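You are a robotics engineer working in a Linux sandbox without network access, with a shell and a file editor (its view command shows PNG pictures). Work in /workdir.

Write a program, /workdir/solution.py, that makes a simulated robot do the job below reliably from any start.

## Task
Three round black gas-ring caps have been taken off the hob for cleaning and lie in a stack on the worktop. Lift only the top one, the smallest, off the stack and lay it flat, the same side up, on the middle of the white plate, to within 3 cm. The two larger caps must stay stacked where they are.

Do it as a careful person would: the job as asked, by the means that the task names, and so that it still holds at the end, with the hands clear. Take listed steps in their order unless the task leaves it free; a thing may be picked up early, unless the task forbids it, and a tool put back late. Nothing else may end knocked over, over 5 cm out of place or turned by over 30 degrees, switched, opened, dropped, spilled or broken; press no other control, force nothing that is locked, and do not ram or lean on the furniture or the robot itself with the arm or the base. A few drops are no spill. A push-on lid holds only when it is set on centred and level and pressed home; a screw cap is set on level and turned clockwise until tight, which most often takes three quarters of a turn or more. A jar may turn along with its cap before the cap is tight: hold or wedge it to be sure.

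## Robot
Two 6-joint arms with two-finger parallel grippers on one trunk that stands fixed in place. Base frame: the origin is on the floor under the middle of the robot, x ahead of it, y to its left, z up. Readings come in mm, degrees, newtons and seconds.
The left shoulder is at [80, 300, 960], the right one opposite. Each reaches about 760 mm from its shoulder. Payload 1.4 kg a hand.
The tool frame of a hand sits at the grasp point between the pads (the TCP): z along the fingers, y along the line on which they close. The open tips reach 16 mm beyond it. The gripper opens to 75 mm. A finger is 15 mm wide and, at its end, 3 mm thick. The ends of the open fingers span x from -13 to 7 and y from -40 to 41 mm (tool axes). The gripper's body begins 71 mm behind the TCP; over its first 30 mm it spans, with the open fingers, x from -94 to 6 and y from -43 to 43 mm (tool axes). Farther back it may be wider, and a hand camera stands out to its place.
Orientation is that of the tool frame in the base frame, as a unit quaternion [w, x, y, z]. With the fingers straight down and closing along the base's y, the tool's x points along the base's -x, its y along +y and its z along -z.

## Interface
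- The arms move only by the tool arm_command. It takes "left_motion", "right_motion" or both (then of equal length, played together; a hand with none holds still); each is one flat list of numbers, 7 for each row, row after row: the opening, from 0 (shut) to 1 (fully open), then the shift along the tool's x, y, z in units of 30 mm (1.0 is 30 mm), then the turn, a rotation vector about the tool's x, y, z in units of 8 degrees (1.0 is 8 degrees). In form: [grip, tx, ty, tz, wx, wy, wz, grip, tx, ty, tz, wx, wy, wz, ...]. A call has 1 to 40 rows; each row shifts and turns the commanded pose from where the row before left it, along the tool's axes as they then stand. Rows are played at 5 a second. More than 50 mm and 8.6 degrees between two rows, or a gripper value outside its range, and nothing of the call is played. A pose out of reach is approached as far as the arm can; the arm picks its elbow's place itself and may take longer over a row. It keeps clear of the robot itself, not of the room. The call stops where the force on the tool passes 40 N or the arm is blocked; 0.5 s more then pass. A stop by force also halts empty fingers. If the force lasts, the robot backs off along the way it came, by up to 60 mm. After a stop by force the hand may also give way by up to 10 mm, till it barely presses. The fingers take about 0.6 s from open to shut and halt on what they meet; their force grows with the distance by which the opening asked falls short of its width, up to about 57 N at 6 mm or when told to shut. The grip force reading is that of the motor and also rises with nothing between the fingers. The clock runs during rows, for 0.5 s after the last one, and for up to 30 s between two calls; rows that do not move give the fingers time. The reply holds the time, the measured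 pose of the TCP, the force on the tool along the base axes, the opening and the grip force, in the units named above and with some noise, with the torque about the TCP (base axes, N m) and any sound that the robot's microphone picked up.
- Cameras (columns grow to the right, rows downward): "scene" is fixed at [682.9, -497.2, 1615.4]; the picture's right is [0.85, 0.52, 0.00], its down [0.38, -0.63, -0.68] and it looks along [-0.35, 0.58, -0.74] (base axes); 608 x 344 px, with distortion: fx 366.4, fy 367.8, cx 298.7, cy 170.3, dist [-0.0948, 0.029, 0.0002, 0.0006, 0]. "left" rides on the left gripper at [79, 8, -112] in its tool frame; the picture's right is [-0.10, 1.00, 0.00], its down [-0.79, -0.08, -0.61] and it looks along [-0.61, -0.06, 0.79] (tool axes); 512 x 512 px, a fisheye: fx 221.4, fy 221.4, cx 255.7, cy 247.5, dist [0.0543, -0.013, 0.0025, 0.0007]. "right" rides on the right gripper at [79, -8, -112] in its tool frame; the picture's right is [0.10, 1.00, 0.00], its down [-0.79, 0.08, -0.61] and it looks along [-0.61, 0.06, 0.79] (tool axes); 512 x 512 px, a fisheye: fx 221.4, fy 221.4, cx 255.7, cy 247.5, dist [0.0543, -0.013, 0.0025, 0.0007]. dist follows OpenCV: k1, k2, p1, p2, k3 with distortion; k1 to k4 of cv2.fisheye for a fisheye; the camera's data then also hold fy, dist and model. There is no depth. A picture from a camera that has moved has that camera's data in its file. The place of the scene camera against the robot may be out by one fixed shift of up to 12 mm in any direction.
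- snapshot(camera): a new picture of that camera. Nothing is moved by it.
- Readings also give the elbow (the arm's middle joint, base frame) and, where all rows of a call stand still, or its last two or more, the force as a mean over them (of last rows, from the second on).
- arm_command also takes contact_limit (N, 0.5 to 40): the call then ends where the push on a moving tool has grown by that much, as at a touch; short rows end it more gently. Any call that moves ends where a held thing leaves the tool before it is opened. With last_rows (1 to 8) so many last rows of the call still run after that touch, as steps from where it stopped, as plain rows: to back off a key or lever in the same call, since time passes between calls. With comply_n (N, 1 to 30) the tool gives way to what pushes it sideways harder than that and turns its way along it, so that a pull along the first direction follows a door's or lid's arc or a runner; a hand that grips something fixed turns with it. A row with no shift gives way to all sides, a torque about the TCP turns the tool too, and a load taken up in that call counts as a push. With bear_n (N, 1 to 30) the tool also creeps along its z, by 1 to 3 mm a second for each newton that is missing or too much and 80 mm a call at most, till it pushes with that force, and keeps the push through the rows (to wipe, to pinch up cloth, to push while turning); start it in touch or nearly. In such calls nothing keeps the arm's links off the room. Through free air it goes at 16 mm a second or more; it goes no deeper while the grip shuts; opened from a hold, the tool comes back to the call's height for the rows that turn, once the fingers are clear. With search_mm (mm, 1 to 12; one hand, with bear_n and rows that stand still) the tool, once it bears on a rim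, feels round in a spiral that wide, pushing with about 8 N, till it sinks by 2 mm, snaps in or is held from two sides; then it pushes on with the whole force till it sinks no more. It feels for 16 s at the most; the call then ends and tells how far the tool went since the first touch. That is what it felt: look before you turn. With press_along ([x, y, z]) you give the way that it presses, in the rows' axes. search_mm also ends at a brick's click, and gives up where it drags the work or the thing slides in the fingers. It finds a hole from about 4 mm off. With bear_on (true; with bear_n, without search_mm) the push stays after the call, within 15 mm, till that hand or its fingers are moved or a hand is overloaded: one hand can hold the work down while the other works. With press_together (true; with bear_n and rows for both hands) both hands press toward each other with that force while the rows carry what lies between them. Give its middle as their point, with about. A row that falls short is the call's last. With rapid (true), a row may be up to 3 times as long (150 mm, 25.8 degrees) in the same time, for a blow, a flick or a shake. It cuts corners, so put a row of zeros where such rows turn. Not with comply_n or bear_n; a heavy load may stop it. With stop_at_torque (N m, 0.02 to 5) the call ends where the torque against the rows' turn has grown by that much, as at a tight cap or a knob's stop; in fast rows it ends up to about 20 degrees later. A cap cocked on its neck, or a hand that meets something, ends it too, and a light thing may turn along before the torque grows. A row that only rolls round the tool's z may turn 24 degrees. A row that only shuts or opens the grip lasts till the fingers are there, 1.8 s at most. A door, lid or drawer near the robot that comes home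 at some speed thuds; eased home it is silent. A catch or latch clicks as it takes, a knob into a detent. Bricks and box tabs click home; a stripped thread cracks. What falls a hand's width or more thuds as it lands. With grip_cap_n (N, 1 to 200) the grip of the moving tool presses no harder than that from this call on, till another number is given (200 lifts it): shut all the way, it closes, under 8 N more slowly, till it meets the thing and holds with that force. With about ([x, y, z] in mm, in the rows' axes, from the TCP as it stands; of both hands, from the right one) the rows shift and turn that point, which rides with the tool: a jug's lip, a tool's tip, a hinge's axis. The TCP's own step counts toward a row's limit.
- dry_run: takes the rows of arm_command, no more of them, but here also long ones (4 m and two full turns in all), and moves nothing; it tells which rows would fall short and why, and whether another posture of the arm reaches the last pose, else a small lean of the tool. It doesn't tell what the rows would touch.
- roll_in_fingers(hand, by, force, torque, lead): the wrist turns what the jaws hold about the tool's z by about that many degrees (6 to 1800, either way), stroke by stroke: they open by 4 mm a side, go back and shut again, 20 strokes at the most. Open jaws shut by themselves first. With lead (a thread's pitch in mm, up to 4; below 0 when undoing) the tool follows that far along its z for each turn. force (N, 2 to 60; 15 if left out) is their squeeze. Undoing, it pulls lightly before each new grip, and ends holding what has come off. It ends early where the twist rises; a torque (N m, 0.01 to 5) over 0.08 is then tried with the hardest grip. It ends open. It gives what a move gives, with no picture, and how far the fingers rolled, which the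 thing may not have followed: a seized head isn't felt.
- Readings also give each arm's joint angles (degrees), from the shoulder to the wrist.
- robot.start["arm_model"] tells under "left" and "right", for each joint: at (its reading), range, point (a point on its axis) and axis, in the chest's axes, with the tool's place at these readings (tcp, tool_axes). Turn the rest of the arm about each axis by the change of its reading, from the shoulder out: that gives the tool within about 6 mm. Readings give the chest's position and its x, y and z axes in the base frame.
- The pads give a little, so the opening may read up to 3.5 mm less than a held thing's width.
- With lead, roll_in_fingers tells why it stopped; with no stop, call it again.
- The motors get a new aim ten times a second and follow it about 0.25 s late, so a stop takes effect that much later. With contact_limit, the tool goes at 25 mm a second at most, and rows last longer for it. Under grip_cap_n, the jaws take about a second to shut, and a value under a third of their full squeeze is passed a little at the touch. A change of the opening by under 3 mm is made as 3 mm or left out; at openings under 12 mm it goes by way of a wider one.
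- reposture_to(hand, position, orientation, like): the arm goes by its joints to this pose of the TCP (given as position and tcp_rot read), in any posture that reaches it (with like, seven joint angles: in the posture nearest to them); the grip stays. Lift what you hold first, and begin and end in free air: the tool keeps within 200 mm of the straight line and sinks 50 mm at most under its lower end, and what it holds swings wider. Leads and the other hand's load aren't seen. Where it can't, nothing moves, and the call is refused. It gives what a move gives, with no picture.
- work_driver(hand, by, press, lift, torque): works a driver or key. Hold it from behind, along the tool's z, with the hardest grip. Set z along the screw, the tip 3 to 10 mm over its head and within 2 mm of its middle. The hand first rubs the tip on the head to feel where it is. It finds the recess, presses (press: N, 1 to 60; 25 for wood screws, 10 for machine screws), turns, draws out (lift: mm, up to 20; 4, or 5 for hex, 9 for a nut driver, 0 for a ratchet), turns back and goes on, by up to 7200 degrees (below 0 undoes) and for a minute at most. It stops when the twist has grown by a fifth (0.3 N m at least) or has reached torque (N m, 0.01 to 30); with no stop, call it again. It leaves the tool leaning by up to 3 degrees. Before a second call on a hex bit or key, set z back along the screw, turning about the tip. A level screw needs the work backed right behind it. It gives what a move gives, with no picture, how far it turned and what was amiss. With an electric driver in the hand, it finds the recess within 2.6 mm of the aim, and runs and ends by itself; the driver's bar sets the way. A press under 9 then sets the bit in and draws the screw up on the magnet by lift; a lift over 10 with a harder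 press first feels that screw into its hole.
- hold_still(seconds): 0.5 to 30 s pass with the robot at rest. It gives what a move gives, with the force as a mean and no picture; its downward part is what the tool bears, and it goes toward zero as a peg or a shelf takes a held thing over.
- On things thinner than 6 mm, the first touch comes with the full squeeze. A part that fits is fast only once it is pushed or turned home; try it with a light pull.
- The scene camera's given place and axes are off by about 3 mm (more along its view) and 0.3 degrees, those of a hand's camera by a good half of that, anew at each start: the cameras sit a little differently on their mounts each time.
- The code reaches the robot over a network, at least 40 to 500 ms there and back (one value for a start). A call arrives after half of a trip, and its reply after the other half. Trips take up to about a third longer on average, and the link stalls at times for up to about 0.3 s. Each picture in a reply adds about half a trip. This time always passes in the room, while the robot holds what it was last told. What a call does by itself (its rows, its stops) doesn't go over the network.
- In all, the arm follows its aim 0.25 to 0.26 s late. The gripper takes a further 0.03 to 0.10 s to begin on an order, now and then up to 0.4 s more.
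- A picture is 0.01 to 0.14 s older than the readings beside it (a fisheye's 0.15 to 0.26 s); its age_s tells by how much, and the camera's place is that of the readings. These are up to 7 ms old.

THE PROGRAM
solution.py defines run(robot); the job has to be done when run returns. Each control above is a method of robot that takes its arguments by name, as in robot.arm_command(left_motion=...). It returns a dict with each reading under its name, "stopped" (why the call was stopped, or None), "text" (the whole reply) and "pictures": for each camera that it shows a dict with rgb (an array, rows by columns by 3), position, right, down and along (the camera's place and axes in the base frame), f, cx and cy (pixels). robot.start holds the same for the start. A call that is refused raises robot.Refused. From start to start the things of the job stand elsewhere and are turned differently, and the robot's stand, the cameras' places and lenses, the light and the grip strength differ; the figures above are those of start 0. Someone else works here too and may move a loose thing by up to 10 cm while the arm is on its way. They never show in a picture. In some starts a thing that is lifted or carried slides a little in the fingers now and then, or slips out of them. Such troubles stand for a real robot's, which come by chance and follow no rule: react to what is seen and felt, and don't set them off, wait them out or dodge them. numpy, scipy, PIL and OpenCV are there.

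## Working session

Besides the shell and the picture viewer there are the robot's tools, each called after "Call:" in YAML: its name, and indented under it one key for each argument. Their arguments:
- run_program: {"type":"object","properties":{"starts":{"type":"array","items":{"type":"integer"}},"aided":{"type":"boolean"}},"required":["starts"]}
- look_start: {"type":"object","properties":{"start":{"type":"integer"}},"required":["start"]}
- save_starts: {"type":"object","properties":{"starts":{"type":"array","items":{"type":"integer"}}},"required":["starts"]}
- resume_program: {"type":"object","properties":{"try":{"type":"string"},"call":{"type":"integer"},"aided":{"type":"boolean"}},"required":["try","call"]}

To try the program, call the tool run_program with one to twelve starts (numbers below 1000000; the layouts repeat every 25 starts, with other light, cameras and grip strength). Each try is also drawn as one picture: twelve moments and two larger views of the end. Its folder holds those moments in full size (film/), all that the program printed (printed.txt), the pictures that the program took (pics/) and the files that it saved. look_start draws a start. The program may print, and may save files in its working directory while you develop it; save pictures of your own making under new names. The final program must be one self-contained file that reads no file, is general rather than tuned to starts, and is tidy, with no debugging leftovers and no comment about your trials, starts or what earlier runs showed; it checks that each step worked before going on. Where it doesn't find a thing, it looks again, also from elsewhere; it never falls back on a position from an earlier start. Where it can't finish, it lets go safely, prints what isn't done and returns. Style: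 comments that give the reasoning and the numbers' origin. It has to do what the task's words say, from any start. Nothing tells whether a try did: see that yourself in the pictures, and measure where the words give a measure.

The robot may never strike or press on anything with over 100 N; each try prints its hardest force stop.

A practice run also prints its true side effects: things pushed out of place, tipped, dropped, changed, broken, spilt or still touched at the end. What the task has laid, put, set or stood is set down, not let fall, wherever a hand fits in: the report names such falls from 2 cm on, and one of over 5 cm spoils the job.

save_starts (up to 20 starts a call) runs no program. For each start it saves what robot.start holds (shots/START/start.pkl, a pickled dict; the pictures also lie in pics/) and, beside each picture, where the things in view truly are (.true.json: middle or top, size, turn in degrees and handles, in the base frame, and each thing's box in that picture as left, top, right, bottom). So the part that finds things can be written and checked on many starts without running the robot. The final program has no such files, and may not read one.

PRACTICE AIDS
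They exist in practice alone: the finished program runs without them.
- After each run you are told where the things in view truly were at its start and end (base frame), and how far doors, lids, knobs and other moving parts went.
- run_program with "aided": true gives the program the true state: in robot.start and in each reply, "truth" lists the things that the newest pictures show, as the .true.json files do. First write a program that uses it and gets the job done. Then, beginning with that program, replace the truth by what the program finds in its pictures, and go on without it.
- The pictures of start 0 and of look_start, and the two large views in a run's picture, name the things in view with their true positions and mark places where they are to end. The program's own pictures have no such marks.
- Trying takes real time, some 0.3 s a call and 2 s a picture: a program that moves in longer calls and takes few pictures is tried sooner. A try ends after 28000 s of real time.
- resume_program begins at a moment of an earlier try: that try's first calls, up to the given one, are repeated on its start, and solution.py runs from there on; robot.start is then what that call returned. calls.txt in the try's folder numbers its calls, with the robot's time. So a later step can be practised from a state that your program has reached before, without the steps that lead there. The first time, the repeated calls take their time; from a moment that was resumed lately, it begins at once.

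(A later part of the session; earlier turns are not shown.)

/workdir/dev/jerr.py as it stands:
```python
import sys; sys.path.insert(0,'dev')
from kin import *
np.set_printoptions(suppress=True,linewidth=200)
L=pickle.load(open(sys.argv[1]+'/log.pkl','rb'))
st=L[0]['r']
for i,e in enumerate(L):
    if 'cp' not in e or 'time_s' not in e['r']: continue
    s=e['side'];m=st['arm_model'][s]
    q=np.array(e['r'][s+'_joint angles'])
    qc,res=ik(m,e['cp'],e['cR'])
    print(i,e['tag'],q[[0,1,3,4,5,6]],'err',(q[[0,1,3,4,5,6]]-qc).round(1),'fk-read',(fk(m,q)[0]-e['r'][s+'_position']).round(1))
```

View /workdir/dev/v.png

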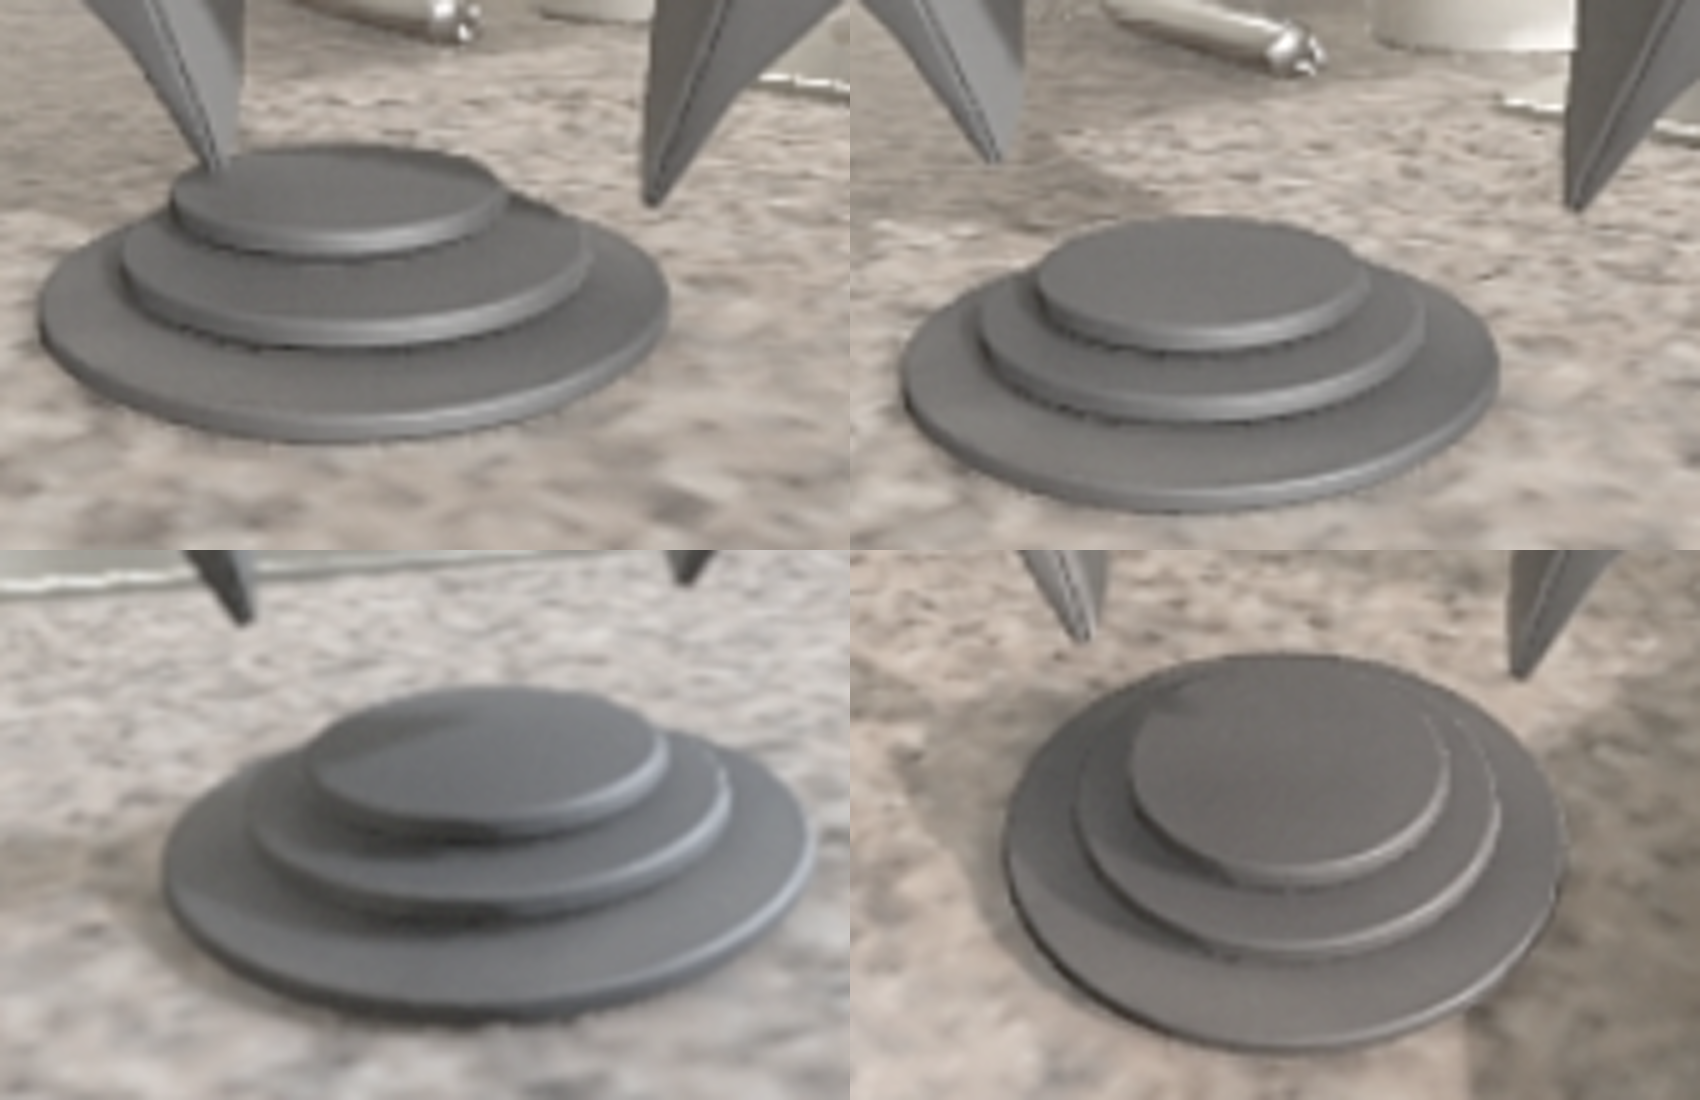

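```bash
cd /workdir; python3 dev/jerr.py runs/004_start5 | cut -d f -f1;  python3 dev/jerr.py runs/004_start4 | cut -d f -f1; python3 - <<'E'
import pickle
seen=set()
for s in (0,3,4,5,8,19):
    L=pickle.load(open(f'runs/004_start{s}/log.pkl','rb'))
    for i,e in enumerate(L):
        for k in e['r']:
            if k not in seen:
                seen.add(k)
                if i: print(s,i,k,str(e['r'][k])[:300])
L=pickle.load(open(f'runs/004_start5/log.pkl','rb'))
print([l for l in L[14]['r']['text'].split('\n') if not l.startswith('left') and not l.startswith('chest')])
E
```

```text
1 up [ 0.5  2.5 99.7 78.  90.3 -0.2] err [ 0.2  0.8  0.2 -0.3 -0.   0.2] 
2 high [44.9 45.3 42.1 43.9 90.4  0.5] err [ 0.   0.3 -1.2  0.3  0.4  0.5] 
4 mid [44.9 56.1 31.2 43.7 90.4  0.5] err [ 0.  -1.7  2.1 -1.4  0.4  0.5] 
6 low [44.9 65.6 18.4 47.5 90.4  0.5] err [ 0.  -2.6  4.7 -2.5  0.4  0.5] 
8 grip [44.9 68.7 13.8 49.8 90.2  0.3] err [ 0.   0.5  0.1 -0.2  0.2  0.3] 
10 grip [44.8 68.  15.3 49.1 90.1  0.3] err [-0.1 -0.2  1.6 -0.9  0.1  0.3] 
12 lower [44.8 63.7 25.1 42.7 90.   0.3] err [-0.1  0.6 -1.2  0.2  0.   0.3] 
14 up [44.8 66.3 16.5 48.7 90.   0.2] err [-0.1 -0.3  2.8 -2.7  0.   0.2] 
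16 plate [10.9 15.  97.3 31.2 90.2  0.4] err [ 0.2  0.5  3.4 -4.4  0.2  0.4] 
18 grip [11.  15.  97.3 31.8 90.3  0.5] err [ 0.3  0.5  3.4 -3.8  0.3  0.5] 
20 grip [10.9 15.  97.4 31.8 90.1  0.4] err [ 0.2  0.5  3.5 -3.8  0.1  0.4] 
22 grip [10.9 15.  97.4 31.8 90.1  0.4] err [ 0.2  0.5  3.5 -3.8  0.1  0.4] 
1 up [  0.2   1.7 100.7  78.1  90.3  -0.3] err [-0.2  0.1  1.  -0.4 -0.  -0.1] 
2 high [30.5 20.8 71.2 63.1 89.8  0.4] err [-0.2 -1.   0.9  0.2 -0.2  0.4] 
4 mid [30.5 28.5 69.1 57.5 89.8  0.2] err [-0.2 -0.8  0.5  0.3 -0.2  0.2] 
6 low [30.6 32.  68.9 54.1 89.8  0.2] err [-0.1 -0.8  0.7  0.  -0.2  0.2] 
8 grip [30.5 32.2 68.7 54.1 89.7  0. ] err [-0.2 -0.6  0.5  0.  -0.3  0. ] 
10 grip [30.5 32.2 68.6 54.1 89.8  0. ] err [-0.2 -0.6  0.4  0.  -0.2  0. ] 
12 lower [30.5 32.3 69.9 52.3 89.8  0. ] err [-0.2 -0.4 -0.6  0.6 -0.2  0. ] 
14 up [30.5 32.6 64.4 57.7 89.7  0. ] err [-0.2 -0.6  0.7 -0.5 -0.3  0. ] 
16 plate [-11.8  12.3  91.7  63.2  90.2   0.4] err [ 0.2  0.3  0.1 -0.2  0.2  0.4] 
18 grip [-11.8  12.3  91.5  63.5  90.2   0.4] err [ 0.2  0.3 -0.1  0.1  0.2  0.4] 
20 grip [-11.8  12.3  91.5  63.3  90.2   0.4] err [ 0.2  0.3 -0.1 -0.1  0.2  0.4] 
22 grip [-11.8  12.3  91.5  63.4  90.2   0.4] err [ 0.2  0.3 -0.1 -0.   0.2  0.4] 
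0 1 left joints allow a turn about the tool's z of [120.0, -120.0]
0 2 left_mean force [-2.63, 0.86, -1.33]
0 2 right_mean force [0.04, -0.02, 0.64]
0 3 taken 
4 1 right joints allow a turn about the tool's z of [120.0, -120.0]
5 14 right hand out of reach, approached as far as the arm can row 4 (row 4: the arm is stretched; short by 4.0 mm and 0.0 degrees)
['time_s: 19.2', 'right_position: [519.3, 157.1, 965.0]', 'right_tcp_rot: [0.38, -0.346, 0.843, 0.158]', 'right_contact_force: [0.1, 0.4, 0.4]', 'right_moment: [-0.04, 0.04, -0.02]', 'right_gripper_width: 55.1', 'right_grip_force: 0.0', 'right_joint angles: [44.8, 66.3, 0.0, 16.5, 48.7, 90.0, 0.2]', 'right_elbow: [244.9, -115.1, 1066.0]', 'right hand out of reach, approached as far as the arm can: row 4 (row 4: the arm is stretched; short by 4.0 mm and 0.0 degrees)', "right joints allow a turn about the tool's z of: [30.0, -30.0]"]
```

```bash
cd /workdir; cat > dev/vis0.py <<'E'
import numpy as np, cv2, pickle
from scipy.spatial.transform import Rotation as Rot
np.set_printoptions(suppress=True,linewidth=200,precision=2)
def q2R(q): return Rot.from_quat([q[1],q[2],q[3],q[0]]).as_matrix()
def proj(p,P):
    d=p['dist'];r=np.hypot(P[...,0],P[...,1]);th=np.arctan2(r,P[...,2])
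    s=th*(1+d[0]*th**2+d[1]*th**4+d[2]*th**6+d[3]*th**8)/np.maximum(r,1e-9)
    return np.stack([p['f']*s*P[...,0]+p['cx'],p['fy']*s*P[...,1]+p['cy']],-1)
def mount(st,side):
    p=st['pictures'][side];R=q2R(st[side+'_tcp_rot']);A=np.array([p['right'],p['down'],p['along']]).T
    return R.T@(p['position']-st[side+'_position']),R.T@A
if __name__=='__main__':
    for s in range(0,12,2):
        st=pickle.load(open(f'shots/{s}/start.pkl','rb'));p=st['pictures']['left']
        t,A=mount(st,'left');print(t,(100*A).ravel(),p['f'],p['cx'],p['cy'],p['dist']*100)
    rows=[]
    for s in (0,3,4,5,8,19):
        L=pickle.load(open(f'runs/004_start{s}/log.pkl','rb'));side=L[1]['side']
        t,A=mount(L[0]['r'],side);p=L[19]['r']['pictures'][side]
        z,y=np.mgrid[-30:24:.125,-60:60:.125]
        uv=proj(p,(np.stack([6+0*y,y,z],-1)-t)@A).astype(np.float32)
        im=cv2.remap(p['rgb'][...,::-1],uv[...,0],uv[...,1],cv2.INTER_CUBIC)
        im=(255*(im/255.)**0.7).astype(np.uint8)
        for yy in (-47.5,-37.5,-27.5,27.5,37.5,47.5): im[::4,int((yy+60)*8)]=(0,0,255)
        for zz in (-20,-10,0,10,16): im[int((zz+30)*8),::4]=(0,0,255)
        rows.append(np.hstack([im[:,:290],im[:,-290:]]))
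    cv2.imwrite('dev/v.png',np.vstack([np.hstack(rows[:3]),np.hstack(rows[3:])]))
E
python3 dev/vis0.py
```

```text
[  79.39    8.51 -112.11] [ -9.64 -78.69 -60.95  99.53  -7.45  -6.13   0.28 -61.26  79.04] 221.4 255.7 247.5 [ 5.43 -1.3   0.25  0.07]
[  79.73    8.03 -112.03] [ -9.77 -78.71 -60.9   99.52  -7.7   -6.02   0.04 -61.2   79.08] 221.4 255.7 247.5 [ 5.43 -1.3   0.25  0.07]
[  78.09    7.4  -112.22] [ -9.74 -78.69 -60.93  99.52  -7.59  -6.11   0.18 -61.23  79.06] 221.4 255.7 247.5 [ 5.43 -1.3   0.25  0.07]
[  79.02    8.8  -112.11] [ -9.72 -78.52 -61.15  99.52  -7.56  -6.1    0.17 -61.46  78.89] 221.4 255.7 247.5 [ 5.43 -1.3   0.25  0.07]
[  78.4     8.5  -112.57] [ -9.78 -78.59 -61.05  99.51  -7.89  -5.78  -0.28 -61.33  78.99] 221.4 255.7 247.5 [ 5.43 -1.3   0.25  0.07]
[  79.22    8.43 -112.16] [-10.02 -78.74 -60.82  99.5   -7.94  -6.12  -0.01 -61.13  79.14] 221.4 255.7 247.5 [ 5.43 -1.3   0.25  0.07]
```

View /workdir/dev/v.png

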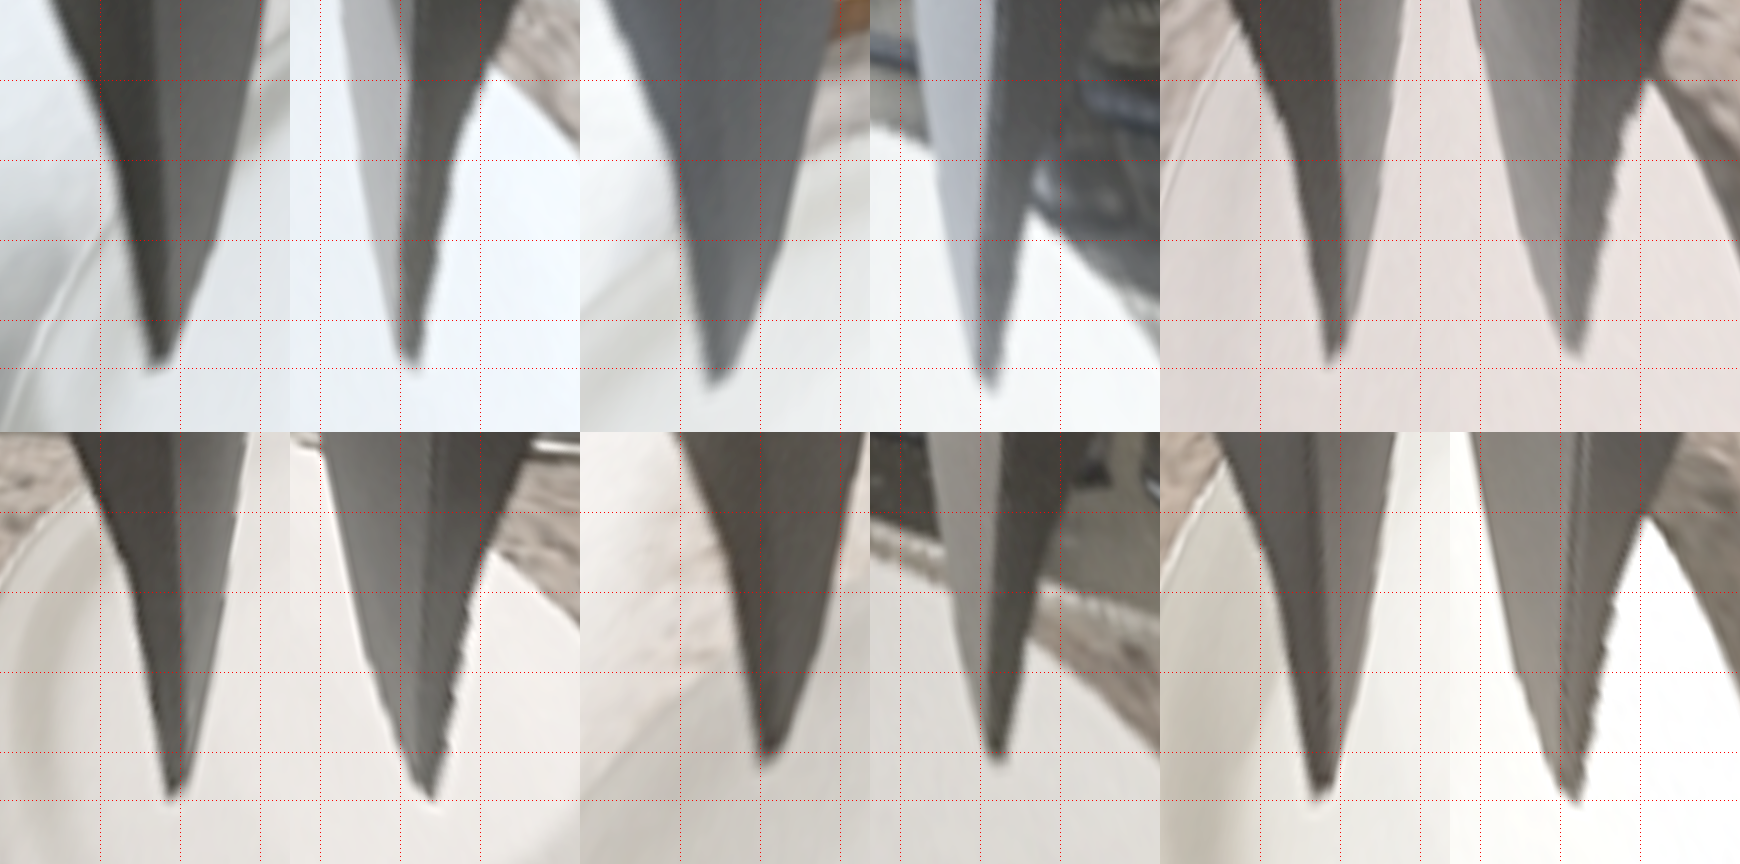

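```bash
cd /workdir; cat > dev/fing.py <<'E'
import sys; sys.path.insert(0,'dev')
from vis0 import *
from scipy import ndimage as ndi
# polyline (x, d beyond inner face, z)
V0=np.array([[6,15.5,-30],[6,7.2,-11],[6,2.6,16],[6,0,16],[-6,0,16],[-30,0,-2]],float)
NS=[10,14,3,6,14]
def pts(V,w):
    P=[];T=[]
    for sg in (1,-1):
        for a,b,n in zip(V[:-1],V[1:],NS):
            for t in (np.arange(n)+.5)/n:
                p=a+(b-a)*t;P.append([p[0],sg*(w/2+p[1]),p[2]]);d=(b-a)/np.linalg.norm(b-a);T.append(sg*np.array([d[0],sg*d[1],d[2]]))
    return np.array(P),np.array(T)
data=[]
for s in (0,3,4,5,8,19):
    L=pickle.load(open(f'runs/004_start{s}/log.pkl','rb'));side=L[1]['side']
    t,A=mount(L[0]['r'],side)
    data.append(dict(n=s,t=t,A=A,d=np.zeros(3),ims=[(L[i]['r']['pictures'][side],L[i-1]['r'][side+'_gripper_width']) for i in (3,5,7,9,11,15,17,19,21)]))
for s in range(40):
    st=pickle.load(open(f'shots/{s}/start.pkl','rb'))
    for side in ('left','right'):
        t,A=mount(st,side);data.append(dict(n=(s,side),t=t,A=A,d=np.zeros(3),ims=[(st['pictures'][side],st[side+'_gripper_width'])]))
for D in data:
    for p,w in D['ims']: p['g']=cv2.GaussianBlur(p['rgb'].astype(np.float32).mean(2),(0,0),0.6)
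S=np.arange(-10,10.1,.5)
def meas(D,V,p,w,sig):
    def f(V,d): return proj(p,(pts(V,w)[0]+d-D['t'])@D['A'])
    P,T=pts(V,w);uv=f(V,D['d']);tn=proj(p,(P+T+D['d']-D['t'])@D['A'])-uv;tn/=np.linalg.norm(tn,axis=1)[:,None]
    n=np.c_[-tn[:,1],tn[:,0]]
    q=uv[:,None]+n[:,None]*S[:,None];pr=ndi.map_coordinates(p['g'],[q[...,1],q[...,0]],order=1)
    g=np.gradient(pr,axis=1)*2
    e=np.clip(g,0,None)**2*np.exp(-.5*(S/sig)**2)
    k=e.argmax(1);loc=np.clip(g,0,None)**2*np.exp(-.5*((S-S[k][:,None])/1.5)**2)+1e-9
    off=(loc*S).sum(1)/loc.sum(1);wt=e.max(1)/(e.max(1)+25)/(1+(off/sig*2)**2)
    Jd=np.array([((f(V,D['d']+x*.1)-uv)*n).sum(1)*10 for x in np.eye(3)]).T
    Jv=[]
    if sig<1.6:
      for ij in FREE:
        W=V.copy()
        for i,j in ij: W[i,j]+=.1
        Jv.append(((f(W,D['d'])-uv)*n).sum(1)*10)
    return off,wt,Jd,np.array(Jv).T
FREE=[[(0,1)],[(1,1)],[(2,1)],[(2,2),(3,2),(4,2)],[(4,0)],[(5,2)],[(0,0),(1,0),(2,0),(3,0)],[(3,1),(4,1),(5,1)]]
V=V0.copy()
for sig in (4,3,2,2,1.5,1.5,1.5,1.5,1.5):
    nf=len(FREE);N=nf+3*len(data);H=np.zeros((N,N));b=np.zeros(N);H[:nf,:nf]=np.eye(nf)*.01;rms=[]
    for k,D in enumerate(data):
        ii=np.r_[np.arange(nf),nf+3*k+np.arange(3)]
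        for p,w in D['ims']:
            off,wt,Jd,Jv=meas(D,V,p,w,sig)
            J=np.c_[Jv if len(Jv) else np.zeros((len(off),nf)),Jd];wt=wt*(1 if k<6 else .3)
            H[np.ix_(ii,ii)]+=J.T@(J*wt[:,None]);b[ii]+=J.T@(wt*off);rms.append(np.sqrt((wt*off**2).sum()/wt.sum()))
        H[ii[-3:],ii[-3:]]+=1/4;b[ii[-3:]]-=D['d']/4
    x=np.linalg.solve(H,b)
    for ij,v in zip(FREE,x):
        for i,j in ij: V[i,j]+=v
    for k,D in enumerate(data): D['d']+=x[nf+3*k:nf+3*k+3]
print(np.mean(rms));print(V)
ds=np.array([D['d'] for D in data[6:]]);print(ds.mean(0),ds.std(0),np.abs(ds).max(0))
for D in data[:6]:
    per=[]
    for p,w in D['ims']:
        off,wt,J,_=meas(D,V,p,w,1.7);per.append(np.linalg.solve(J.T@(J*wt[:,None])+np.eye(3)/8,J.T@(wt*off)))
    print(D['n'],D['d'],np.std(per,0),[E['d'] for E in data[6:] if E['n'][0]==D['n']])
E
time python3 dev/fing.py
```

```text
0.27758020442956816
[[  5.98  15.21 -30.  ]
 [  5.98   7.35 -11.  ]
 [  5.98   2.73  15.38]
 [  5.98   0.31  15.38]
 [ -7.25   0.31  15.38]
 [-30.     0.31 -15.24]]
[-0.04 -0.13 -0.06] [1.5  1.19 1.27] [3.78 3.61 3.79]
0 [ 0.93 -0.7  -1.38] [0.09 0.03 0.26] [array([ 0.72, -0.79, -0.6 ]), array([-0.02,  0.63, -1.08])]
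3 [ 3.1  -1.66 -2.91] [0.14 0.04 0.26] [array([ 2.78, -1.73, -1.88]), array([-1.01,  0.03,  2.81])]
4 [-0.23  0.66 -0.29] [0.19 0.06 0.63] [array([-0.05, -2.03, -1.76]), array([-0.26,  0.59, -0.02])]
5 [ 0.93  1.35 -1.31] [0.1  0.03 0.23] [array([-0.52,  0.58, -0.99]), array([ 0.74,  1.42, -0.75])]
8 [-1.63  1.48 -1.44] [0.11 0.03 0.31] [array([-1.8 ,  1.41, -0.68]), array([ 0.24, -0.48, -1.28])]
19 [ 0.68 -0.53 -0.82] [0.13 0.1  0.39] [array([-0.86, -2.14,  0.71]), array([ 0.76, -0.53, -0.85])]
real	0m9.909s
user	0m9.739s
sys	0m0.312s
```

```bash
cd /workdir; mkdir -p parts; cat > parts/10_geom.py <<'E'
import cv2
import numpy as np
from scipy import ndimage
from scipy.spatial.transform import Rotation

UP = np.array([0.0, 0.0, 1.0])

# ---------------------------------------------------------------- shapes (mm)

WORKTOP_Z = 900.0                      # standard height; only the first guess
SMALL_R, MEDIUM_R, LARGE_R = 23.5, 31.5, 42.5
CAP_H = 5.5
PLATE_R, PLATE_H, PLATE_FLOOR = 99.3, 20.0, 6.0


def cap_rings(radius):
    """A cap as (radius, height) rings: upright rim, rounded edge, low dome."""
    return [(radius, 0.0), (radius, 2.6), (radius - 1.2, 3.8),
            (0.6 * radius, 4.9), (0.1 * radius, CAP_H)]


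PLATE_RINGS = [(PLATE_R, PLATE_H - 1.5), (PLATE_R - 1.0, PLATE_H)]

# The fingers' lowest corner when the hand leans outward, in the tool frame.
TIP = np.array([6.0, 0.0, 16.0])
# A finger's outline from its camera: (x, distance outside the opening, z).
FINGER = np.array([[6, 15.2, -30], [6, 7.35, -11], [6, 2.7, 15],
                   [6, 0.3, 15], [-7.3, 0.3, 15], [-30, 0.3, -15.5]])
FINGER_SAMPLES = (10, 14, 3, 6, 14)


def unit(v):
    return v / np.maximum(np.linalg.norm(v, axis=-1, keepdims=True), 1e-9)


def turn(rotvec):
    return Rotation.from_rotvec(rotvec).as_matrix()


def turn_between(a, b):
    """The least rotation that takes the unit vector a to b."""
    axis = np.cross(a, b)
    return turn(unit(axis) * np.arctan2(np.linalg.norm(axis), a @ b))


def angle_between(a, b):
    return np.degrees(np.arctan2(np.linalg.norm(np.cross(a, b)), a @ b))


def flat_distance(a, b):
    return float(np.hypot(a[0] - b[0], a[1] - b[1]))


E
cat > parts/20_view.py <<'E'
# ---------------------------------------------------------------- pictures

class View:
    """A picture with its camera model."""

    def __init__(self, picture):
        self.rgb = np.asarray(picture["rgb"], np.float32)
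        self.position = np.array(picture["position"], float)
        self.axes = np.array([picture[k] for k in ("right", "down", "along")], float).T
        self.focal = np.array([picture["f"], picture.get("fy", picture["f"])])
        self.centre = np.array([picture["cx"], picture["cy"]])
        self.dist = np.r_[picture.get("dist", []), np.zeros(5)]
        self.fisheye = picture.get("model") == "fisheye"
        smooth = cv2.GaussianBlur(self.rgb, (0, 0), 0.6)
        self.grey = smooth.mean(axis=2)
        # The worktop is browner than caps and plate, in sun and shade alike.
        self.warmth = cv2.GaussianBlur(
            np.log((smooth[..., 0] + 10) / (smooth[..., 2] + 10)), (0, 0), 0.7)
        self.free = np.ones(self.grey.shape, np.uint8)
        if self.fisheye:
            rows, cols = np.indices(self.grey.shape)
            self.free[np.hypot(cols - self.centre[0], rows - self.centre[1]) > 250] = 0

    def project(self, points):
        x, y, z = np.moveaxis((points - self.position) @ self.axes, -1, 0)
        k = self.dist
        if self.fisheye:
            r = np.maximum(np.hypot(x, y), 1e-9)
            t = np.arctan2(r, z)
            s = t * (1 + t**2 * (k[0] + t**2 * (k[1] + t**2 * (k[2] + t**2 * k[3])))) / r
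            u, v = s * x, s * y
        else:
            z = np.maximum(z, 1.0)
            x, y = np.clip(x / z, -3, 3), np.clip(y / z, -3, 3)
            r2 = x * x + y * y
            s = 1 + r2 * (k[0] + r2 * (k[1] + r2 * k[4]))
            u = s * x + 2 * k[2] * x * y + k[3] * (r2 + 2 * x * x)
            v = s * y + 2 * k[3] * x * y + k[2] * (r2 + 2 * y * y)
            u = np.where(r2 < 2.5, u, 9.0)     # the polynomial folds back far outside
        return np.stack([u, v], -1) * self.focal + self.centre

    def sees(self, pixels):
        return sample(self.free, pixels, order=0, mode="constant") > 0


def sample(image, pixels, order=1, mode="nearest"):
    return ndimage.map_coordinates(image, [pixels[..., 1], pixels[..., 0]],
                                   order=order, mode=mode)


def outward(view, points, tangents):
    """Pixels of outline points and their outward normals in the picture."""
    pixels = view.project(points)
    along = unit(view.project(points + tangents) - pixels)
    return pixels, np.c_[-along[:, 1], along[:, 0]]


E
cat > parts/30_fit.py <<'E'
def silhouette(view, foot, normal, rings, spacing=2.0):
    """Points and tangents round the outline of a convex turned shape."""
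    a = np.linspace(0, 2 * np.pi, 72, endpoint=False)
    body = np.vstack([np.c_[r * np.cos(a), r * np.sin(a), np.full(a.size, z)] for r, z in rings])
    body = foot + body @ turn_between(UP, normal).T
    # The outline is convex in a pinhole view aimed at the thing.
    rays = (body - view.position) @ turn_between(UP, unit(foot - view.position))
    hull = cv2.convexHull((1e3 * rays[:, :2] / rays[:, 2:]).astype(np.float32),
                          clockwise=True, returnPoints=False)[:, 0]
    loop = body[np.r_[hull, hull[0]]]
    run = np.r_[0, np.cumsum(np.linalg.norm(np.diff(view.project(loop), axis=0), axis=1))]
    at = np.linspace(0, run[-1], int(np.clip(run[-1] / spacing, 40, 200)), endpoint=False)
    points = np.stack([np.interp(at, run, c) for c in loop.T], -1)
    return points, unit(np.roll(points, -1, 0) - np.roll(points, 1, 0))


def depth_inside(loop, pixels):
    """How many pixels each point lies inside a closed outline."""
    loop = loop.astype(np.float32)
    return np.array([cv2.pointPolygonTest(loop, (float(u), float(v)), True) for u, v in pixels])


STACK = [(cap_rings(LARGE_R), 0.0), (cap_rings(MEDIUM_R), CAP_H), (cap_rings(SMALL_R), 2 * CAP_H)]
PLATE = [(PLATE_RINGS, 0.0)]
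LONE_CAP = [(cap_rings(SMALL_R), 0.0)]


def outline(view, foot, normal, parts):
    """The outer outline of turned parts that lie centred on one another."""
    loops = [silhouette(view, foot + lift * normal, normal, rings) for rings, lift in parts]
    pixels = [view.project(points) for points, _ in loops]
    keep = [np.ones(len(p), bool) for p in pixels]
    for i, own in enumerate(pixels):
        for other in pixels[:i] + pixels[i + 1:]:
            keep[i] &= depth_inside(other, own) < -0.5
    return [np.vstack([loop[j][k] for loop, k in zip(loops, keep)]) for j in (0, 1)]


def edge_offsets(view, pixels, normals, spread, dark):
    """For each outline point: how far out the edge lies, and how sure that is."""
    steps = np.arange(-np.ceil(3 * spread + 3), np.ceil(3 * spread + 3) + 0.1, 0.5)
    lines = pixels[:, None] + normals[:, None] * steps[:, None]
    # Averaging along the outline wipes out the worktop's speckle.
    grey = ndimage.uniform_filter1d(sample(view.grey, lines), 5, axis=0)
    warmth = ndimage.uniform_filter1d(sample(view.warmth, lines), 5, axis=0)
    level = ndimage.uniform_filter1d(grey, 13, axis=1) + 10
    rise = 2 * np.gradient(grey, axis=1) / level
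    edge = np.maximum((rise if dark else -rise) + WARM * 2 * np.gradient(warmth, axis=1), 0)
    likely = edge * np.exp(-0.5 * (steps / spread) ** 2)
    best = steps[likely.argmax(axis=1)]
    peak = edge**2 * np.exp(-0.5 * ((steps - best[:, None]) / 1.2) ** 2) + 1e-12
    offsets = (peak * steps).sum(axis=1) / peak.sum(axis=1)
    strength = likely.max(axis=1) ** 2
    seen = view.sees(pixels) & view.sees(pixels + normals * offsets[:, None])
    return offsets, seen * strength / (strength + 0.05**2), seen

WARM = 2.0

def fit_shape(view, parts, foot, normal, dark, spreads, tilt_sigma, height_sigma=30.0):
    state = np.r_[foot, 100 * normal[:2] / normal[2]]
    guess = state.copy()
    tilt = 100 * np.radians(tilt_sigma)
    prior = np.diag(1 / np.array([50, 50, height_sigma, tilt, tilt]) ** 2)

    def pose(s):
        return s[:3], unit(np.r_[s[3:], 100.0])

    for spread in spreads:
        foot, normal = pose(state)
        points, tangents = outline(view, foot, normal, parts)
        pixels, normals = outward(view, points, tangents)
        offsets, sure, seen = edge_offsets(view, pixels, normals, spread, dark)
        slopes = []
        for step in 0.1 * np.eye(5):
            f, n = pose(state + step)
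            moved = f + (points - foot) @ turn_between(normal, n).T
            slopes.append(10 * ((view.project(moved) - pixels) * normals).sum(axis=1))
        slopes = np.array(slopes).T
        change = np.zeros(5)
        for _ in range(4):
            miss = offsets - slopes @ change
            weights = sure / (1 + (miss / (0.6 * spread)) ** 2) / (3 * spread**2)
            change = np.linalg.solve(slopes.T @ (slopes * weights[:, None]) + prior,
                                     slopes.T @ (weights * offsets) + prior @ (guess - state))
        state = state + change
    match = (sure * (np.abs(miss) < 1.0)).sum() / max(seen.sum(), 0.6 * len(seen))
    return *pose(state), match


E
cat parts/10_geom.py parts/20_view.py parts/30_fit.py > dev/S.py
cat > dev/fit1.py <<'E'
import sys; sys.path.insert(0,'dev')
from vis0 import *
import S,time
from S import *
ims=[]
for s in (0,3,4,5,8,19):
    L=pickle.load(open(f'runs/004_start{s}/log.pkl','rb'));side=L[1]['side']
    T={t['name']:np.array(t['centre']) for t in L[0]['r']['truth']}
    c=T['large burner cap'].copy();c[2]=900
    for i in (3,5,7,9,11,13,15):
        v=View(L[i]['r']['pictures'][side]);R=q2R(L[i-1]['r'][side+'_tcp_rot']);tip=np.array(L[i-1]['r'][side+'_position'])+R@TIP
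        t0=time.time()
        if i==3:
            f,n,m=max((fit_shape(v,STACK,c+[dx,dy,0],UP,True,(8,8,6,4,3,2,1.5,1),3) for dx in (-20,0,20) for dy in (-20,0,20)),key=lambda x:x[2])
        f,n,m=fit_shape(v,STACK,f,n,True,(6,4,3,2,1.5,1,1),4)
        y=R[:,1];x=unit(np.cross(y,UP))
        E=turn_between(n,UP)
        print(s,i,'foot-true',f-c,'lvl',tip+E@(f-tip)-c,'pitch/roll',np.degrees([n@x,n@y]),'m %.2f t %.2f'%(m,time.time()-t0))
        if i in (3,11):
            uv=v.project(outline(v,f,n,STACK)[0]);c0=(uv.mean(0)-[75,45]).astype(int)
            im=cv2.resize((255*(v.rgb[c0[1]:c0[1]+90,c0[0]:c0[0]+150,::-1]/255)**.6).astype(np.uint8),None,fx=4,fy=4,interpolation=cv2.INTER_CUBIC)
            for rings,l in STACK:
                for u in v.project(silhouette(v,f+l*n,n,rings,4)[0]): cv2.circle(im,tuple(np.round((u-c0)*4+1.5).astype(int)),1,(0,0,255),-1)
            if i==11: ims.append(im[::-1,::-1])
cv2.imwrite('dev/v.png',np.vstack([np.hstack(ims[k:k+3]) for k in (0,3)]))
E
python3 dev/fit1.py
```

```text
0 3 foot-true [ -4.33   5.92 -12.77] lvl [ 2.78  5.59 -9.75] pitch/roll [ 3.54 -0.1 ] m 0.94 t 0.22
0 5 foot-true [ -2.62   3.66 -10.26] lvl [ 2.1   3.16 -9.51] pitch/roll [ 3.47 -0.27] m 0.91 t 0.02
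0 7 foot-true [-1.65  2.49 -8.97] lvl [ 1.56  1.74 -9.16] pitch/roll [ 3.38 -0.7 ] m 0.91 t 0.03
0 9 foot-true [-2.08  2.57 -8.52] lvl [ 1.28  1.59 -8.8 ] pitch/roll [ 3.64 -0.93] m 0.90 t 0.03
0 11 foot-true [-1.87  2.34 -8.36] lvl [ 1.44  1.38 -8.64] pitch/roll [ 3.61 -0.81] m 0.90 t 0.03
0 13 foot-true [-1.41  2.17 -7.94] lvl [ 1.53  1.23 -8.18] pitch/roll [ 3.84 -0.96] m 0.92 t 0.03
0 15 foot-true [-2.27  3.08 -8.62] lvl [ 1.47  2.39 -8.76] pitch/roll [ 3.41 -0.47] m 0.89 t 0.03
3 3 foot-true [ 2.99 -2.48  7.43] lvl [-0.11 -3.5   6.06] pitch/roll [-1.74 -1.13] m 0.96 t 0.22
3 5 foot-true [ 1.13 -3.6   6.82] lvl [-0.71 -4.36  6.52] pitch/roll [-1.75 -1.27] m 0.95 t 0.02
3 7 foot-true [-0.24 -3.97  6.36] lvl [-1.29 -4.57  6.54] pitch/roll [-1.55 -1.27] m 0.92 t 0.02
3 9 foot-true [-0.13 -3.65  6.3 ] lvl [-1.29 -4.14  6.51] pitch/roll [-1.75 -1.13] m 0.92 t 0.02
3 11 foot-true [-0.18 -3.54  6.34] lvl [-1.31 -4.04  6.57] pitch/roll [-1.68 -1.23] m 0.92 t 0.02
3 13 foot-true [-0.58 -3.71  6.27] lvl [-1.58 -4.14  6.56] pitch/roll [-1.72 -1.21] m 0.92 t 0.02
3 15 foot-true [ 0.28 -2.85  6.92] lvl [-1.14 -3.48  7.15] pitch/roll [-1.75 -1.21] m 0.92 t 0.02
4 3 foot-true [5.02 8.38 2.85] lvl [1.08 9.17 1.26] pitch/roll [-1.68  1.73] m 0.96 t 0.22
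4 5 foot-true [4.31 6.69 2.96] lvl [2.08 6.72 2.31] pitch/roll [-1.74  1.39] m 0.95 t 0.02
4 7 foot-true [3.77 5.41 3.15] lvl [2.33 5.45 2.99] pitch/roll [-1.75  1.37] m 0.95 t 0.02
4 9 foot-true [3.83 5.33 3.17] lvl [2.49 5.4  3.05] pitch/roll [-1.62  1.3 ] m 0.95 t 0.02
4 11 foot-true [3.82 5.35 3.21] lvl [2.45 5.38 3.09] pitch/roll [-1.69  1.27] m 0.95 t 0.02
4 13 foot-true [3.74 5.06 3.26] lvl [2.6  5.1  3.22] pitch/roll [-1.63  1.27] m 0.95 t 0.02
4 15 foot-true [4.96 4.76 2.96] lvl [2.85 4.85 2.86] pitch/roll [-1.79  1.39] m 0.95 t 0.02
5 3 foot-true [ 3.8  14.19 20.45] lvl [-4.48 13.77 17.76] pitch/roll [-3.91  3.52] m 0.97 t 0.22
5 5 foot-true [ 1.3  14.23 19.17] lvl [-3.6  14.16 18.81] pitch/roll [-3.79  3.66] m 0.96 t 0.02
5 7 foot-true [ 2.78 17.64 20.84] lvl [ 0.33 17.56 21.2 ] pitch/roll [-3.88  3.67] m 0.96 t 0.02
5 9 foot-true [ 2.51 17.87 21.09] lvl [ 0.97 17.72 21.35] pitch/roll [-4.22  3.57] m 0.95 t 0.02
5 11 foot-true [ 2.15 17.57 20.91] lvl [ 0.58 17.41 21.19] pitch/roll [-4.24  3.55] m 0.93 t 0.02
5 13 foot-true [ 0.6  15.62 19.91] lvl [-0.91 15.3  20.49] pitch/roll [-4.97  3.34] m 0.85 t 0.02
5 15 foot-true [ 4.07 17.91 21.83] lvl [ 1.22 17.3  21.79] pitch/roll [-5.    3.41] m 0.86 t 0.02
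8 3 foot-true [ 0.78 -0.47 -6.6 ] lvl [ 5.26  1.06 -4.9 ] pitch/roll [2.14 1.05] m 0.95 t 0.21
8 5 foot-true [ 1.9   0.18 -5.34] lvl [ 4.94  0.97 -4.64] pitch/roll [2.31 0.97] m 0.94 t 0.02
8 7 foot-true [ 2.7   0.55 -4.6 ] lvl [ 4.75  1.15 -4.52] pitch/roll [2.25 1.05] m 0.93 t 0.02
8 9 foot-true [ 2.39  1.1  -4.48] lvl [ 4.55  1.64 -4.53] pitch/roll [2.33 1.04] m 0.92 t 0.02
8 11 foot-true [ 2.33  1.28 -4.36] lvl [ 4.52  1.84 -4.42] pitch/roll [2.35 1.04] m 0.92 t 0.02
8 13 foot-true [ 2.58  0.46 -4.7 ] lvl [ 4.59  0.98 -4.83] pitch/roll [2.37 1.05] m 0.93 t 0.02
8 15 foot-true [ 1.78  0.26 -4.56] lvl [ 4.37  0.94 -4.63] pitch/roll [2.27 1.17] m 0.93 t 0.02
19 3 foot-true [4.74 3.47 4.33] lvl [3.33 5.74 4.42] pitch/roll [0.04 1.88] m 0.90 t 0.21
19 5 foot-true [4.69 3.01 3.55] lvl [3.8  4.04 3.49] pitch/roll [-0.16  1.58] m 0.90 t 0.02
19 7 foot-true [4.24 2.69 3.73] lvl [3.62 3.38 3.7 ] pitch/roll [-0.21  1.54] m 0.89 t 0.02
19 9 foot-true [4.13 2.47 3.85] lvl [3.58 3.15 3.86] pitch/roll [-0.12  1.28] m 0.91 t 0.02
19 11 foot-true [4.34 2.4  3.81] lvl [3.76 3.04 3.81] pitch/roll [-0.19  1.33] m 0.90 t 0.02
19 13 foot-true [4.08 2.35 3.87] lvl [3.61 2.96 3.88] pitch/roll [-0.1   1.45] m 0.88 t 0.02
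19 15 foot-true [4.7  1.88 4.04] lvl [3.94 2.9  4.03] pitch/roll [-0.07  1.42] m 0.90 t 0.02
```

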